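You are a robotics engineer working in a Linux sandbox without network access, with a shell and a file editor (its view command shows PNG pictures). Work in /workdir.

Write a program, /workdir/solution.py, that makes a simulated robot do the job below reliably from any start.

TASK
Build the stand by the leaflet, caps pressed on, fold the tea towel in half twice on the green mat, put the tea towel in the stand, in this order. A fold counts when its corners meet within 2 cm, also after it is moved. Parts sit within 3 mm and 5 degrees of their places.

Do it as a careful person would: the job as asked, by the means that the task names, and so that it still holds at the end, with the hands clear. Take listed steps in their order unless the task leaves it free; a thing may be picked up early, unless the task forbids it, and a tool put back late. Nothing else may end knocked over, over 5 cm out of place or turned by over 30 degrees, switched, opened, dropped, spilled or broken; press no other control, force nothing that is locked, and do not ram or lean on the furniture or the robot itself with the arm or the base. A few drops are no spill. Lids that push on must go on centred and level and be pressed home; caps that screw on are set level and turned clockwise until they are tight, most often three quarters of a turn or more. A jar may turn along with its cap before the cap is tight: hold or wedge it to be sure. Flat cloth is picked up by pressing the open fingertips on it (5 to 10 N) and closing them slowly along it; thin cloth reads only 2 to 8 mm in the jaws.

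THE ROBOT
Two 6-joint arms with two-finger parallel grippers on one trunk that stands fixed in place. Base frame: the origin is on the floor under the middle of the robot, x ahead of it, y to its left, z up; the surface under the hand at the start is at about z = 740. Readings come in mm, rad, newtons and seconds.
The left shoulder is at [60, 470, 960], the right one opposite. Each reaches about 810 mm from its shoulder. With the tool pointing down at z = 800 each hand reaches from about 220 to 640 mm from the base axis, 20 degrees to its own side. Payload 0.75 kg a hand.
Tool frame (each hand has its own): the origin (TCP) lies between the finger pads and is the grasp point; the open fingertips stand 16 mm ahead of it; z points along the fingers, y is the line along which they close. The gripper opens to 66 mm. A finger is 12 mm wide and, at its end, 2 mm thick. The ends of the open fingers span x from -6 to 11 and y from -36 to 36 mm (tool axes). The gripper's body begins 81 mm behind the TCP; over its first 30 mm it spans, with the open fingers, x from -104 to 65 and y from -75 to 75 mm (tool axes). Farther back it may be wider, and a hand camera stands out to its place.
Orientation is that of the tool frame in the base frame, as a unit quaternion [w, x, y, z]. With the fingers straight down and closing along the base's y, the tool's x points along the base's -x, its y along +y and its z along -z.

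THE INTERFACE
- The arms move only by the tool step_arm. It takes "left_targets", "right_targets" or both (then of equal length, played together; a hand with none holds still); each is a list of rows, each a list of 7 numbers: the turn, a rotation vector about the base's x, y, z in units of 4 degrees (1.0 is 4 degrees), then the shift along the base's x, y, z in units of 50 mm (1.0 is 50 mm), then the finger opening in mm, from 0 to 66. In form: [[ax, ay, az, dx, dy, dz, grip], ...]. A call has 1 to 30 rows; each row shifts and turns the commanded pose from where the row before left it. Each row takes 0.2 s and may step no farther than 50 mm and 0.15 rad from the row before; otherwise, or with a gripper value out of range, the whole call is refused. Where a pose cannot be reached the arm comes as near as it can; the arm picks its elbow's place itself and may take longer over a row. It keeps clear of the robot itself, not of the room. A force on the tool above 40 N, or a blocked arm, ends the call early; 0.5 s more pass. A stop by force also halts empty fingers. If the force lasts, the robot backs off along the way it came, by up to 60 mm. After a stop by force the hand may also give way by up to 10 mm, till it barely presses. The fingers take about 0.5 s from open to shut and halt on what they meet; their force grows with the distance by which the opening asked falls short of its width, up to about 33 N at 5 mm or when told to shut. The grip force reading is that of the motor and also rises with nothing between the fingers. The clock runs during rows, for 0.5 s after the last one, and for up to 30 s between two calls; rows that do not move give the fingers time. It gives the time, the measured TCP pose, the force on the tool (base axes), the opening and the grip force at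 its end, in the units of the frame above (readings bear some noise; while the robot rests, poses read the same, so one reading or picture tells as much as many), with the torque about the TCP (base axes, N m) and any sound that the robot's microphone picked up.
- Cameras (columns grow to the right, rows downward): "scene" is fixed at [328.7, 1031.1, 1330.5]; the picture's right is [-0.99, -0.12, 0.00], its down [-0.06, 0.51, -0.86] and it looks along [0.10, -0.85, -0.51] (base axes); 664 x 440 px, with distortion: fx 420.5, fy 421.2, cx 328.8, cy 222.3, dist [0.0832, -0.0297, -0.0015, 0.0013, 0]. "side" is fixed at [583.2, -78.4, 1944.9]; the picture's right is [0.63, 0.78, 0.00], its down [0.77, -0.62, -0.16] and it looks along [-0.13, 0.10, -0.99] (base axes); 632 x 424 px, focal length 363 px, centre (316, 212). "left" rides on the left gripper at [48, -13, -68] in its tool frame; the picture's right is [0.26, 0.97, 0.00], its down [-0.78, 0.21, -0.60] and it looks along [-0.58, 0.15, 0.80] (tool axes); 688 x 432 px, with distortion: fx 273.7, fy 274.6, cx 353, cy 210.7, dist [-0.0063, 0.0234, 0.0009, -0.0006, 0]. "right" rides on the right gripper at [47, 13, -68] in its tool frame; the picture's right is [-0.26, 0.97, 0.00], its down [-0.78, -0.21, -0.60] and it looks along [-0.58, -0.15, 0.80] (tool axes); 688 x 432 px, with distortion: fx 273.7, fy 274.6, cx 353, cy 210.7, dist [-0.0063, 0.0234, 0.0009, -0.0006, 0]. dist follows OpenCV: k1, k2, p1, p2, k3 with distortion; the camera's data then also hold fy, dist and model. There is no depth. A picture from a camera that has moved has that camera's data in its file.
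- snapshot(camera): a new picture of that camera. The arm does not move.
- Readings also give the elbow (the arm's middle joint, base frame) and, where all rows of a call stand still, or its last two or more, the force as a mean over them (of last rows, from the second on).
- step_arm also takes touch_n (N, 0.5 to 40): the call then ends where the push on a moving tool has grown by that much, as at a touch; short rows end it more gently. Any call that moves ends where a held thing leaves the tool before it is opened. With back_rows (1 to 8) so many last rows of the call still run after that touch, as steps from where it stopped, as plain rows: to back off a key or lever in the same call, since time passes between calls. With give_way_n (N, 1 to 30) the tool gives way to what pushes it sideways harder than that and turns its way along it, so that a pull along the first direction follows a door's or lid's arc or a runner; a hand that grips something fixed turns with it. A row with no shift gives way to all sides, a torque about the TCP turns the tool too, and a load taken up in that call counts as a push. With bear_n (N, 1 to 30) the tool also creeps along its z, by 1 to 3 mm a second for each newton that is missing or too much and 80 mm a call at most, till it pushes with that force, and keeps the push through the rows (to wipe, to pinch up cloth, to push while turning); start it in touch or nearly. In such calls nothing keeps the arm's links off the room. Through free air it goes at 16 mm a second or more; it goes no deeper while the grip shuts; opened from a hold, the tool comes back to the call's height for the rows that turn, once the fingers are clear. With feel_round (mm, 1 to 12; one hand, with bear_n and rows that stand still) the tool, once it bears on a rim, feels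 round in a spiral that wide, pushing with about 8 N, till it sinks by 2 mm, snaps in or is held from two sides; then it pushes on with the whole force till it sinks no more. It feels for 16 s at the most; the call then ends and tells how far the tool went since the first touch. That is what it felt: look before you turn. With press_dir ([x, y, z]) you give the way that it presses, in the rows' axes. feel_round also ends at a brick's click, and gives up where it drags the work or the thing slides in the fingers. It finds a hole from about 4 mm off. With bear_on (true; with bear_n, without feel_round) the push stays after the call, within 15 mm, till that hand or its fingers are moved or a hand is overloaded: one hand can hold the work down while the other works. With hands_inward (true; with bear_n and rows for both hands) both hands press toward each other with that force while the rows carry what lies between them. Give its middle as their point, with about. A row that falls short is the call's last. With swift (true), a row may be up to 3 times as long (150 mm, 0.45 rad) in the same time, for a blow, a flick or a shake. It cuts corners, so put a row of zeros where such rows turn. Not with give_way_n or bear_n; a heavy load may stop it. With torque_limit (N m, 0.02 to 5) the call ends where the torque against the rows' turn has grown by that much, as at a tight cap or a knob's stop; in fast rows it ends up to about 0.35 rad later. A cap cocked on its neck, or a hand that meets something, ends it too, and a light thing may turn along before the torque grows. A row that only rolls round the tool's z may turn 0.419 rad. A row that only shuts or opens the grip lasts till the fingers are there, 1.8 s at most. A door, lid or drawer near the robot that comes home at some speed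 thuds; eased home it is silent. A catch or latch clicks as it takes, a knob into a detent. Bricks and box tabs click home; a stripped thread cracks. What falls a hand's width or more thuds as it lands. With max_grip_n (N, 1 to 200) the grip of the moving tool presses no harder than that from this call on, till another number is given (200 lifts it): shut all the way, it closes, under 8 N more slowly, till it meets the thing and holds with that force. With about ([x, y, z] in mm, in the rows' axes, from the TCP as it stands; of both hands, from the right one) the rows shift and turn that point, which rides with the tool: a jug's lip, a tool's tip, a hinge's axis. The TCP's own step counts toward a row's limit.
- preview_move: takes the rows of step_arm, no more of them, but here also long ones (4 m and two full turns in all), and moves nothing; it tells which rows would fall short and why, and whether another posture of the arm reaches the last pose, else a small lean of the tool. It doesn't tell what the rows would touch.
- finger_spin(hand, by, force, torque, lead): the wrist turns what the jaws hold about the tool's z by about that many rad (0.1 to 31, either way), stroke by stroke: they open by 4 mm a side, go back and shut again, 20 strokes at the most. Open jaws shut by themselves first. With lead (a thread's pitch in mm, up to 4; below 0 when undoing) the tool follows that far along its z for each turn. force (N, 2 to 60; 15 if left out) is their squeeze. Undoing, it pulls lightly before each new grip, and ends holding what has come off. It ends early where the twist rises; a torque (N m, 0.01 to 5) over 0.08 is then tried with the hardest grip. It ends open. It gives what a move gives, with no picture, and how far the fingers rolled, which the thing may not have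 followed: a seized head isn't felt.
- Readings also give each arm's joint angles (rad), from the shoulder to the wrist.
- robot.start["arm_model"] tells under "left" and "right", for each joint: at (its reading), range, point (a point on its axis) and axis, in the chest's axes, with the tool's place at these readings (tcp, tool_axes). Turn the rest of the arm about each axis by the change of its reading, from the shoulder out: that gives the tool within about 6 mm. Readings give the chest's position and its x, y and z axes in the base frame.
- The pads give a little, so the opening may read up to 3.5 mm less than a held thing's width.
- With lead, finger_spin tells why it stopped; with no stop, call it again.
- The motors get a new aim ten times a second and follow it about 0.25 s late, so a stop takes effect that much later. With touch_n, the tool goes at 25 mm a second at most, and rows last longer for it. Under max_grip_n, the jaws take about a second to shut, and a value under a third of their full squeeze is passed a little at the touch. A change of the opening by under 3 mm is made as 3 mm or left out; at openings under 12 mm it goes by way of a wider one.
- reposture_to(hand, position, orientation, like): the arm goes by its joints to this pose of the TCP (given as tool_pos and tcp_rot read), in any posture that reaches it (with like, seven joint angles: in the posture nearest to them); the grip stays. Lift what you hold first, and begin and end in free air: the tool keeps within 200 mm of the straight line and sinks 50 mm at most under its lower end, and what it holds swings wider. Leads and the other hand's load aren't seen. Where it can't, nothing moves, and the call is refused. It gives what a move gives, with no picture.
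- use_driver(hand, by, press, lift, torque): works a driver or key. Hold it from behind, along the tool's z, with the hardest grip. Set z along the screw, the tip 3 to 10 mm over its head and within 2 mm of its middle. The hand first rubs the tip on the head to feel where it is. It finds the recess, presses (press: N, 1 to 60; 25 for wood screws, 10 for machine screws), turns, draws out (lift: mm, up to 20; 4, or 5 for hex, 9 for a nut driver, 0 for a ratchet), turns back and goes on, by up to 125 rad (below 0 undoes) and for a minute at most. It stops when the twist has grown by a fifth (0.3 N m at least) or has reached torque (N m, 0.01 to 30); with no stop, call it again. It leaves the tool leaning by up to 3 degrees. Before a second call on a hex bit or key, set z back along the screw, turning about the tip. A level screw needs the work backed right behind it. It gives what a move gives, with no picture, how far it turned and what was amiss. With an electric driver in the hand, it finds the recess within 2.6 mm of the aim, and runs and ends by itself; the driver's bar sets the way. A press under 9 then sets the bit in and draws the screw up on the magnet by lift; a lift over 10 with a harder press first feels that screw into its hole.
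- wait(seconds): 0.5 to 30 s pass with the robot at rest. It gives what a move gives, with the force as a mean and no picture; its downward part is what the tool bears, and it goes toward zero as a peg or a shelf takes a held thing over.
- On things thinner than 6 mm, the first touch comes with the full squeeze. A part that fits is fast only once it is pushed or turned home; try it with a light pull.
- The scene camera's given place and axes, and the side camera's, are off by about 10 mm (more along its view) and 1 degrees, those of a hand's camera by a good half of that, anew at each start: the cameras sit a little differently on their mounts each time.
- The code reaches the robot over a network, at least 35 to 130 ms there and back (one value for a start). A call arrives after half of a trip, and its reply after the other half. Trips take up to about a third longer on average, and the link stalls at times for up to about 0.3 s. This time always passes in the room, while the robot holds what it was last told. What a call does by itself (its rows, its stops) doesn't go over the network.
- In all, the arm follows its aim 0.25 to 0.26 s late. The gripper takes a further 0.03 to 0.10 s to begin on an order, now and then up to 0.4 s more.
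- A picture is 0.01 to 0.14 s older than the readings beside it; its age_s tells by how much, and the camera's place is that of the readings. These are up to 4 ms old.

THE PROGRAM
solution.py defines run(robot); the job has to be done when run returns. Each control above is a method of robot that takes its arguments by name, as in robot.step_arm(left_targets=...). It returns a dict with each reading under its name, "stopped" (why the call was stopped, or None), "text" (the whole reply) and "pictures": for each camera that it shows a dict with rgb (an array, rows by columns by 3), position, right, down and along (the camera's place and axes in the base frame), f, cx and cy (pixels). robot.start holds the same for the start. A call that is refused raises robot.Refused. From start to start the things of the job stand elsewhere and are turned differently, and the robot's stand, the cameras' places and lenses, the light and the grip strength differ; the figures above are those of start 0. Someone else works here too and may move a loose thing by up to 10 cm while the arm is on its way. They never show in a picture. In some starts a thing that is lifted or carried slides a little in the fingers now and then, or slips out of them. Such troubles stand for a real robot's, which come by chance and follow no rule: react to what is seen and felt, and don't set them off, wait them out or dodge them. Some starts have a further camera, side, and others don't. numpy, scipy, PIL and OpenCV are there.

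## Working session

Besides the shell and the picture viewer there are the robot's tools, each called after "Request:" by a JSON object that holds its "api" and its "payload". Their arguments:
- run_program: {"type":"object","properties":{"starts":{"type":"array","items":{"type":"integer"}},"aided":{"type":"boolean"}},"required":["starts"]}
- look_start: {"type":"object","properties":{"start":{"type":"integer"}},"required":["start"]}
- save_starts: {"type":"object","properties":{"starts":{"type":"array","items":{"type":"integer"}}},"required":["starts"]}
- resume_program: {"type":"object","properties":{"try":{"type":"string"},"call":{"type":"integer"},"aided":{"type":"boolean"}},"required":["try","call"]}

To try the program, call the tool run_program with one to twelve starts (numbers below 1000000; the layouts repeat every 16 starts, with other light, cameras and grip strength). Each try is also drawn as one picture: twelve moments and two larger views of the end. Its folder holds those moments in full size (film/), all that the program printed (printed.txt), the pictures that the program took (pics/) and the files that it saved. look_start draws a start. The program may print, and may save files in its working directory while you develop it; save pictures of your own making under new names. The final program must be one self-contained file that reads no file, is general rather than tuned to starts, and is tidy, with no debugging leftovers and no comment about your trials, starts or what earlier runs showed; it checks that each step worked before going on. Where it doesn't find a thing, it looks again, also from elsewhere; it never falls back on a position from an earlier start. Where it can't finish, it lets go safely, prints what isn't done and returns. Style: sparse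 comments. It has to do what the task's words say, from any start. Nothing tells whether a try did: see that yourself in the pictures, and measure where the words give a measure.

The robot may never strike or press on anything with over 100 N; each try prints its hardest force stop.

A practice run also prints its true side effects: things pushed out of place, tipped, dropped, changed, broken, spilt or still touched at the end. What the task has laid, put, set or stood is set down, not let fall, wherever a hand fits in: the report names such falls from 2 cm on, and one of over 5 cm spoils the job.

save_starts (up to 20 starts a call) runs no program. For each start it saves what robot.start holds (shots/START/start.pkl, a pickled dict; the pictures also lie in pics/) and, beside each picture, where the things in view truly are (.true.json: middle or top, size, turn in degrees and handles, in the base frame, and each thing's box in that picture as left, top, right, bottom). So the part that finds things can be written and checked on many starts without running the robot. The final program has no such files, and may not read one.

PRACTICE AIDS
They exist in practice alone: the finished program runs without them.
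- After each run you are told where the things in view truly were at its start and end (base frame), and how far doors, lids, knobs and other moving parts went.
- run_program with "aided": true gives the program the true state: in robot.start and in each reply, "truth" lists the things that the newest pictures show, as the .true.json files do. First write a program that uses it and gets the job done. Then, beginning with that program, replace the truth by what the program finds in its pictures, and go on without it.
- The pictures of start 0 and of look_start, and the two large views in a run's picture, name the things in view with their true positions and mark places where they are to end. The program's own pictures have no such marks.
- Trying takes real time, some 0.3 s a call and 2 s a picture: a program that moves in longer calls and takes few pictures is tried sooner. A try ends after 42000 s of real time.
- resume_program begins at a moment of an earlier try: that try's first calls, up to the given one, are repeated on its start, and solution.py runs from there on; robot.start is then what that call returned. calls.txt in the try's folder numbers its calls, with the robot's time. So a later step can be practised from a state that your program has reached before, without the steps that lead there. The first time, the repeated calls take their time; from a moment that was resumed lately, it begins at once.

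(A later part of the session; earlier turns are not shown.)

Request:
{"api": "resume_program", "payload": {"try": "116_start13", "call": 215, "aided": true}}

```text
start 13: the program ran to its end; ended at 383 s after 31 calls; force stops 0; side effects: tea towel is still touched; picture: runs/117_start13/film.png
truly, at the start (base frame, mm): stand middle [410.0, -343.0, 779.0], turned -89.0 degrees; long slat middle [281.0, 477.0, 754.0], turned -93.0 degrees; long slat middle [324.0, 475.0, 754.0], turned -93.0 degrees; long slat middle [367.0, 472.0, 754.0], turned -93.0 degrees; long slat middle [409.0, 470.0, 754.0], turned -93.0 degrees; short slat middle [746.0, 437.0, 745.0], turned 68.0 degrees; short slat middle [497.0, 506.0, 754.0], turned -93.0 degrees; short slat middle [539.0, 504.0, 754.0], turned -93.0 degrees; short slat middle [582.0, 502.0, 754.0], turned -93.0 degrees; price board middle [410.0, -343.0, 778.0], turned -89.0 degrees; dowel cap middle [452.0, 323.0, 758.0], turned -36.0 degrees; dowel cap middle [568.0, 324.0, 758.0], turned 119.0 degrees; tea towel middle [412.0, -16.0, 741.0], its own corners [[233.0, 162.0, 741.0], [308.0, -231.0, 742.0], [582.0, -190.0, 741.0], [507.0, 205.0, 741.0]], 100% lying open; green mat top [435.0, 30.0, 740.0], turned -90.0 degrees; stand top [410.0, -343.0, 752.0], turned -89.0 degrees; slat board middle [431.0, 469.0, 744.0], turned -93.0 degrees
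truly, at the end (base frame, mm): stand middle [410.0, -343.0, 779.0], turned -89.0 degrees; long slat middle [281.0, 477.0, 754.0], turned -93.0 degrees; long slat middle [324.0, 475.0, 754.0], turned -93.0 degrees; long slat middle [367.0, 472.0, 754.0], turned -93.0 degrees; long slat middle [409.0, 470.0, 754.0], turned -93.0 degrees; short slat middle [746.0, 437.0, 745.0], turned 68.0 degrees; short slat middle [497.0, 506.0, 754.0], turned -93.0 degrees; short slat middle [539.0, 504.0, 754.0], turned -93.0 degrees; short slat middle [582.0, 502.0, 754.0], turned -93.0 degrees; price board middle [410.0, -343.0, 778.0], turned -89.0 degrees; dowel cap middle [452.0, 323.0, 758.0], turned -36.0 degrees; dowel cap middle [568.0, 324.0, 758.0], turned 119.0 degrees; tea towel middle [363.0, 22.0, 762.0], its own corners [[441.0, 218.0, 741.0], [397.0, -148.0, 818.0], [403.0, -145.0, 824.0], [441.0, 206.0, 743.0]], 45% lying open; green mat top [435.0, 30.0, 740.0], turned -90.0 degrees; stand top [410.0, -343.0, 752.0], turned -89.0 degrees; slat board middle [431.0, 469.0, 744.0], turned -93.0 degrees
```

Request:
{"api": "resume_program", "payload": {"try": "116_start5", "call": 193, "aided": true}}

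```text
start 5: the program ran to its end; ended at 342 s after 31 calls; force stops 0; side effects: tea towel is still touched; picture: runs/118_start5/film.png
truly, at the start (base frame, mm): stand middle [500.0, -488.0, 779.0], turned -97.0 degrees; long slat middle [338.0, 315.0, 754.0], turned -89.0 degrees; long slat middle [380.0, 316.0, 754.0], turned -89.0 degrees; long slat middle [423.0, 316.0, 754.0], turned -89.0 degrees; long slat middle [466.0, 317.0, 754.0], turned -89.0 degrees; short slat middle [508.0, 357.0, 754.0], turned -89.0 degrees; short slat middle [551.0, 358.0, 754.0], turned -89.0 degrees; short slat middle [594.0, 358.0, 754.0], turned -89.0 degrees; short slat middle [723.0, 323.0, 751.0], turned 159.0 degrees; price board middle [500.0, -488.0, 778.0], turned -97.0 degrees; dowel cap middle [534.0, 192.0, 758.0], turned -89.0 degrees; dowel cap middle [708.0, 175.0, 749.0], turned 138.0 degrees; tea towel middle [446.0, -78.0, 741.0], its own corners [[371.0, 160.0, 753.0], [257.0, -220.0, 727.0], [515.0, -311.0, 741.0], [633.0, 72.0, 741.0]], 100% lying open; green mat top [485.0, -120.0, 740.0], turned -90.0 degrees; stand top [500.0, -488.0, 752.0], turned -97.0 degrees; slat board middle [488.0, 317.0, 744.0], turned -89.0 degrees
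truly, at the end (base frame, mm): stand middle [500.0, -488.0, 779.0], turned -97.0 degrees; long slat middle [338.0, 315.0, 754.0], turned -89.0 degrees; long slat middle [380.0, 316.0, 754.0], turned -89.0 degrees; long slat middle [423.0, 316.0, 754.0], turned -89.0 degrees; long slat middle [466.0, 317.0, 754.0], turned -89.0 degrees; short slat middle [508.0, 357.0, 754.0], turned -89.0 degrees; short slat middle [551.0, 358.0, 754.0], turned -89.0 degrees; short slat middle [594.0, 358.0, 754.0], turned -89.0 degrees; short slat middle [723.0, 323.0, 751.0], turned 159.0 degrees; price board middle [500.0, -488.0, 778.0], turned -97.0 degrees; dowel cap middle [534.0, 192.0, 758.0], turned -89.0 degrees; dowel cap middle [708.0, 175.0, 749.0], turned 138.0 degrees; tea towel middle [409.0, -101.0, 761.0], its own corners [[483.0, 96.0, 741.0], [446.0, -268.0, 819.0], [448.0, -264.0, 821.0], [492.0, 81.0, 741.0]], 46% lying open; green mat top [485.0, -120.0, 740.0], turned -90.0 degrees; stand top [500.0, -488.0, 752.0], turned -97.0 degrees; slat board middle [488.0, 317.0, 744.0], turned -89.0 degrees
```

```bash
cd /workdir/dev; ./lg.sh "TRY|PEEK" 117 118; ALL=1 BOX=200,40,500,260 COLS=5 python3 t53.py step 117_start13 && python3 -c "
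import cv2;a=cv2.imread('/workdir/view/a.png');cv2.imwrite('/workdir/view/a.png',cv2.resize(a,None,fx=0.7,fy=0.7,interpolation=cv2.INTER_AREA))"
```

```text
== 117_start13
TRY start 9.0
TRY 18 (0, 0, 0) 8.7 741.51
TRY 28 (0, 0, 0) 9.3 741.31
TRY 24 (0, -6, 0) 9.6 741.83
TRY 24 (0, 4, 0) 9.6 741.74
TRY 24 (0, 4, 5) 4.1 749.16
PEEK 235 up [[441,218,741],[397,-148,818],[403,-146,824],[441,206,743]] gaps [0,-12,2] [6,2,6]
TRY up 4.1
== 118_start5
TRY start 9.6
TRY 18 (0, 0, 0) 9.1 742.89
TRY 28 (0, 0, 0) 9.6 743.01
TRY 24 (0, -6, 0) 10.8 743.09
TRY 24 (0, 4, 0) 10.3 741.51
TRY 24 (0, 4, 5) 3.4 749.14
PEEK 211 up [[483,96,741],[446,-268,819],[448,-263,821],[492,81,741]] gaps [9,-15,0] [2,5,2]
TRY up 3.4
```

View /workdir/view/a.png

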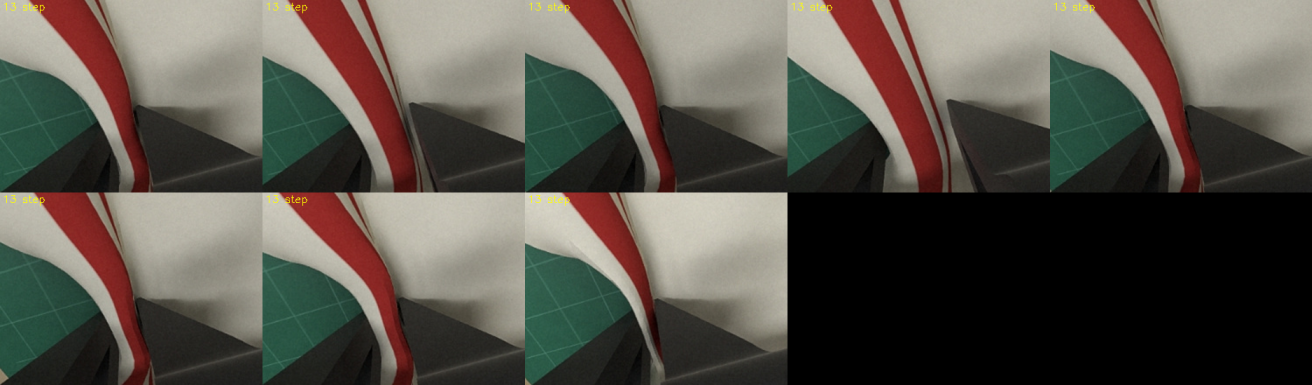

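```bash
cd /workdir/dev && cat > t65.py <<'EOF'
from lib import *
import os
ims=[];lab=[]
tag=sys.argv[1]
for r in sys.argv[2:]:
    S=[s for s in shots(r,tag,tint=False) if s.tag==tag]
    for s in (S if os.environ.get('ALL') else S[:1]):
        C=np.array([t for t in s.truth if t['name']=='tea towel'][0]['own_corners'],float)
        if norm(C[0]-C[1])>250: C=C[[0,3]] if s.arm.name=='left' else C[[1,2]]
        c=C.mean(0)
        ch=Chart(c[:2]-[70,65 if s.arm.name=='left' else 30],c[:2]+[25,30 if s.arm.name=='left' else 65],0.33)
        im=lookup(s.rgb,ch.pixels(s,743),cv2.INTER_CUBIC)
        for q,col in zip(C,[(0,0,255),(255,0,255),(255,160,0),(0,255,255)]): dots(im,ch.cells(s.on_plane(s.project(q),743)),col,2)
        ims.append(im); lab.append(r[4:]+s.arm.name[0])
grid(ims,cols=int(os.environ.get('COLS',5)),labels=lab)
EOF
python3 t65.py near 116_start4 116_start6 116_start7 116_start20 116_start22 116_start23 116_start29 116_start36 116_start39
```

```text
(no output)
```

View /workdir/view/a.png

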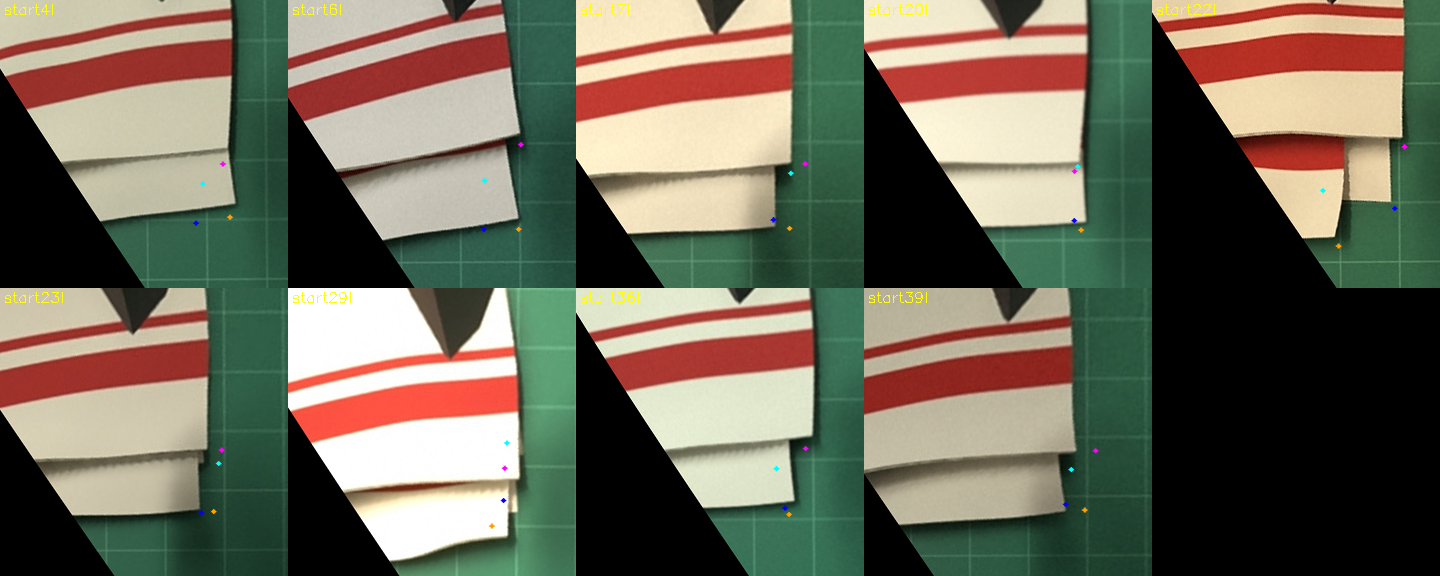

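```bash
cd /workdir/dev && ALL=1 COLS=6 python3 t65.py near1 116_start4 116_start36 116_start29 116_start22 116_start5 116_start20 && python3 -c "
import cv2;a=cv2.imread('/workdir/view/a.png');cv2.imwrite('/workdir/view/a.png',cv2.resize(a,None,fx=0.8,fy=0.8,interpolation=cv2.INTER_AREA))"; ./sm.sh "^END" 116 | sed 's/\[[^]]*\]//g' | paste - - | cut -c1-150
```

```text
	== 116_start13
END right   131.98 -91.04 0.85 | END left   126.27 -261.7 0.68 | 	== 116_start20
END right   134.86 -92.02 0.84 | END left   139.8 -268.41 0.92 |  STOP stopped in row 9 (left hand): the held thing left the tool; the commanded pose 
END right   138.95 -94.51 0.79 | END left   145.5 87.36 0.87 | 	== 116_start23
END right   137.03 -91.39 0.85 | END left   134.7 -268.38 0.79 |  STOP stopped in row 9 (left hand): the held thing left the tool; the commanded pose 
END right   138.94 -96.05 0.81 |  STOP stopped in row 7 (right hand): the held thing left the tool; the commanded pose is now the measured one  | END 
END right   139.53 -94.82 0.76 | END left   139.1 89.14 0.88 |  STOP stopped in row 9 (left hand): the held thing left the tool; the commanded pose is
END right   129.94 -92.24 0.81 | END left   139.27 -269.85 0.86 |  STOP stopped in row 9 (left hand): the held thing left the tool; the commanded pose
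END right   134.85 -93.61 0.89 | END left   138.46 -269.82 0.87 |  STOP stopped in row 9 (left hand): the held thing left the tool; the commanded pose
END right   136.96 -90.89 0.82 | END left   124.17 -260.98 0.76 | 	== 116_start6
END right   135.55 -96.58 0.85 | END left   139.46 87.83 0.9 | 	== 116_start7
END right   131.73 -91.32 0.76 | END left   137.34 -268.35 0.81 |  STOP stopped in row 6 (left hand): the held thing left the tool; the commanded pose
```

View /workdir/view/a.png

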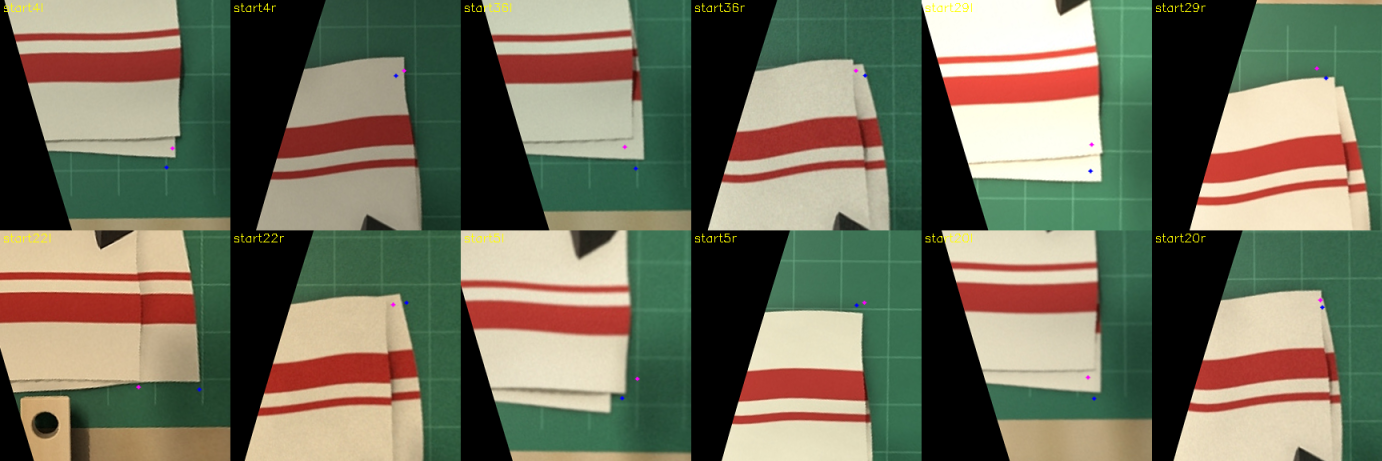

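```bash
cd /workdir && cat > /tmp/p.py <<'EOF'
exec(open('dev/ed.py').read())
between('src/h_towel.py', "        self.shoot(arm, 'scooped')  #dev", "        if arm.opening < 1:\n            raise Trouble(f'the {arm.name} hand missed the towel')\n\n    def fold_across", '''        for height in P['ups']:
            # The ridge's top can wedge at the upper end of the pads.
            self.move_together({arm: [tip_pose(pin - 9 * inward + height * UP, heading, pitch)] * 4}, speed=0, grips={arm: 18})
            self.move_together({arm: [shifted(arm.goal, step * inward) for step in np.linspace(1.5, 9, 6)]}, speed=0, grips={arm: 0})
            width = self.jaws(arm, 0, 2)
            say('SCOOP', float(height), np.r_[arm.opening, arm.force, tips(arm) - apply(arm.goal, TIP * UP)]); peek(self, 'scooped')  #dev
            if width < 6:
                break
        self.move(arm, raised(arm.goal, 10), speed=60)
''')
between('src/h_towel.py', "    def jog(self", "    def find_folded", '''    def even_out(self, corner, layers):
        """Brings the top layer up to the end of those under it, at the far corner of the left end."""
        arm, axes = self.left, corner[:3, :3]
        for attempt in range(4):
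            view = self.cloth([self.look(arm, apply(corner, [-15, -10, 0]), 0, 230, 16, 4, 'open')])
            corner, share = view.corner(frame(corner[:3, 3], axes), 1, (50, 30), 40)
            end, short = view.shortfall(frame(apply(corner, [-16, 0, 0]), axes))
            say('OPEN', layers, corner[:2, 3], float(share), 'short', float(short)); peek(self, f'jog{layers}')  #dev
            if share < 0.35 or short > 40:
                raise Trouble('the layers of the towel do not lie on each other')
            if short < 6 or attempt == 3:
                break
            self.jog(arm, end, short, P['rub'][layers])

    def jog(self, arm, end, travel, thickness):
        """One finger stands on the mat as a stop beyond the end, along its y, and the other rubs the top layer toward it."""
        stop, heading, push = apply(end, [0, P['stop'], -1]), bearing(end[:, 0]), {arm: -8 * UP}
        widths = np.linspace(travel + 19, 16, 9)
        for pitch in rad(np.arange(0, 36, 2.5)):
            poses = [frame(stop, spin(-end[:3, 0] * thickness / (width + 2))) @ tip_pose(-width / 2 * end[:3, 1], heading, pitch)
                     for width in widths]
            if arm.margin(poses[0]) > 0.08:
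                break
        self.travel(arm, raised(poses[0], 50), raised(poses[0], 18), opening=widths[0])
        self.settle(arm, within=1.5)
        self.move(arm, poses[0], speed=30)
        self.move_together({arm: poses[:1] * 3}, speed=0, push=push)
        self.move_together({arm: poses[1:] + poses[-1:]}, speed=0, grips={arm: widths[-1]}, push=push)
        say('JOG', tips(arm) - apply(arm.goal, TIP * UP), float(deg(pitch)), arm.opening); self.shoot(arm, 'jog')  #dev
        self.move_together({arm: [raised(arm.pose, 15), raised(arm.pose, 60)]}, speed=40, grips={arm: 40})

''')
sub('src/h_towel.py',
("rub=4.5, jog=(33, 14), stop=4, switch=30, up=3, drift=0,", "rub={2: 2.0, 4: 3.5}, stop=3, switch=28, ups=(6, 9, 11), aim2=4,"),
("frame([-3, 3, 0], rz(rad(-1.2)))", "frame([-3, 9, 0], rz(rad(-1.2)))"),
("        self.smooth(far)\n        self.jog()\n", """        self.smooth(far)
        self.even_out(far @ frame([0, -half, 0], rz(-np.pi / 2)), 4)
        watch(self, self.left, apply(self.folded, [10, 75, 15]), -np.pi / 2 + 0.2, 250, 45); peek(self, 'jogged'); self.watcher = None  #dev
        self.rest(self.left)
"""),
("        far, half = self.measure_end(self.left, far)\n", """        far, half = self.measure_end(self.left, far)
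        self.even_out(far @ frame([0, -half, 0], rz(-np.pi / 2)), 2)
        far, half = self.measure_end(self.left, far)
"""),
("[x - hem, -P['across2'], height]", "[x - hem, -P['aim2'], height]"))
open('src/e_find.py','a').write('''
    def shortfall(self, guess):
        """The pile's end on the line along the y of guess, and how far its top layer, told by the red band, stops short of it."""
        along = np.arange(-95.0, 30)
        spots = apply(guess, np.stack(np.broadcast_arrays(np.arange(-5.0, 6)[:, None], along, 3.0), -1))
        colours = self.shots[0].colour_at(spots)
        cloth = np.flatnonzero(np.isin(colours, (PALE, RED, WOOD)).mean(0) > 0.5)
        band = np.flatnonzero(np.convolve((colours == RED).mean(0), np.ones(8), 'valid') > 6.8)
        if not len(cloth) or not len(band):
            return guess, np.inf
        end = along[cloth[np.argmax(np.r_[np.diff(cloth), 99] > 8)]]
        return guess @ frame([0, end, 0]), end - along[band[0]] - BAND
''')
EOF
python3 /tmp/p.py && grep -n "FOLDED" src/e_find.py | head -2 && cat > dev/e51.py <<'EOF'
VARIANTS = {}
def run(robot):
    try:
        P.update(VARIANTS.get(start_number() // 16, {}))
        job = Job(robot)
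        job.prepare(); job.make_room(); peek(job, 'room')
        job.fold_lengthwise(); checkpoint(job, 'fold1')
        job.fold_across(); checkpoint(job, 'fold2')
    except Exception:
        say(traceback.format_exc())
EOF
```

```text
9:MAT, TOWEL, STRIP, FOLDED = np.array([[170.0, 240.0], [140.0, 200.0], [70.0, 200.0], [70.0, 100.0]])
284:    pose, share = best_rectangle(chart, np.clip(merits, -1, 1), *FOLDED, 20, 2.0)
```

```bash
cd /workdir && ls && wc -l src/*.py
```

```text
dev
pics
runs
shots
solution.py
src
start0
view
   116 src/a_geom.py
   312 src/b_arm.py
   215 src/c_shot.py
   129 src/d_fit.py
   338 src/e_find.py
   130 src/f_hand.py
   445 src/g_build.py
   375 src/h_towel.py
    43 src/i_run.py
  2103 total
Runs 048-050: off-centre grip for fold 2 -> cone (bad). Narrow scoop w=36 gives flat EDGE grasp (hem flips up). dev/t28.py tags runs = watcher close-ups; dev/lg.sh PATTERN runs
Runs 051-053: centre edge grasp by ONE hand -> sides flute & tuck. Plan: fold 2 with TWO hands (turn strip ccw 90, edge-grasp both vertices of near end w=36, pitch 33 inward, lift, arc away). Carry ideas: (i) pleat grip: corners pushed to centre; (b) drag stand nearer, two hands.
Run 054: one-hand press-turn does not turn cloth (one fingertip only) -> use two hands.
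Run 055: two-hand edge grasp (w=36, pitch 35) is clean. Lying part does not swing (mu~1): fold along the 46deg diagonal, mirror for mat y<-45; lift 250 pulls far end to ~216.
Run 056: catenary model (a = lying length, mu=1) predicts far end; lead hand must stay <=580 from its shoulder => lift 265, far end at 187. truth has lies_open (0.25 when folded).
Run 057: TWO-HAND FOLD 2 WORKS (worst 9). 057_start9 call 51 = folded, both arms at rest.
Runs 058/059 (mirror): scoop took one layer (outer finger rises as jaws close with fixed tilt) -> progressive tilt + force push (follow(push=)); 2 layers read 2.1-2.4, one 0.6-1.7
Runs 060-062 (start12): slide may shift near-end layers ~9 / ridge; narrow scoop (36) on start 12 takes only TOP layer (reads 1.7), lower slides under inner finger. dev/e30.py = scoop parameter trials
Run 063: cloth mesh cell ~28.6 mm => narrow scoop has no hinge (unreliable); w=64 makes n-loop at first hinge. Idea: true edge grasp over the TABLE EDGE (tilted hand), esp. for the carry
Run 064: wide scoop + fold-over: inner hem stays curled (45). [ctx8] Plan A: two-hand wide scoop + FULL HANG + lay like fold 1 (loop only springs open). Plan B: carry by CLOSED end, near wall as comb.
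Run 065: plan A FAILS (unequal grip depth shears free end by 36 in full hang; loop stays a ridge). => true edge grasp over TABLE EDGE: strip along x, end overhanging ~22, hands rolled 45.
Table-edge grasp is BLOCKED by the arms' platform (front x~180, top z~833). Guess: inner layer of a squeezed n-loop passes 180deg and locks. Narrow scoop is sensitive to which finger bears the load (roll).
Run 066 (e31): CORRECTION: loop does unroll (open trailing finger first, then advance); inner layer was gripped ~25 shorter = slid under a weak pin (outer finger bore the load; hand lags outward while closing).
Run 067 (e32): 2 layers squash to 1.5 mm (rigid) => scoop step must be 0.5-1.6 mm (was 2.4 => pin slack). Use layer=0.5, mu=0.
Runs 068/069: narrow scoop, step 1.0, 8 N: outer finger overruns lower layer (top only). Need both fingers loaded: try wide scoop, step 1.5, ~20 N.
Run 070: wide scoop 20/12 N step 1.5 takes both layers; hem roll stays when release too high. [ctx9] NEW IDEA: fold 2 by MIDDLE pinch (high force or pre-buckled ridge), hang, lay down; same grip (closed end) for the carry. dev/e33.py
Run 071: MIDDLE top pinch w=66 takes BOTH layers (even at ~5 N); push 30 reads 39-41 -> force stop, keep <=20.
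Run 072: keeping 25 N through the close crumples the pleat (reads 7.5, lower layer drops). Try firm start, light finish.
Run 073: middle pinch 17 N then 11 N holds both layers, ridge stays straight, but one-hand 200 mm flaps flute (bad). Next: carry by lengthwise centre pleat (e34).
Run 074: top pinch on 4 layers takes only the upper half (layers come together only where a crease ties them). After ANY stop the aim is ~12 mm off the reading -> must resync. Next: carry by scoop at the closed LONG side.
Run 075: closed-long-side scoop (w64, layer .7, 14 N) takes 4 layers 3/3, but in the hang the lower half's open end curls under (50). Ideas: closed END grip + comb over the price board toward robot; or corners in hand.
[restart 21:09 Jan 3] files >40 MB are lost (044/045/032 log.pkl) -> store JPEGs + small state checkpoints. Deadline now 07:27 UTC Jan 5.
```

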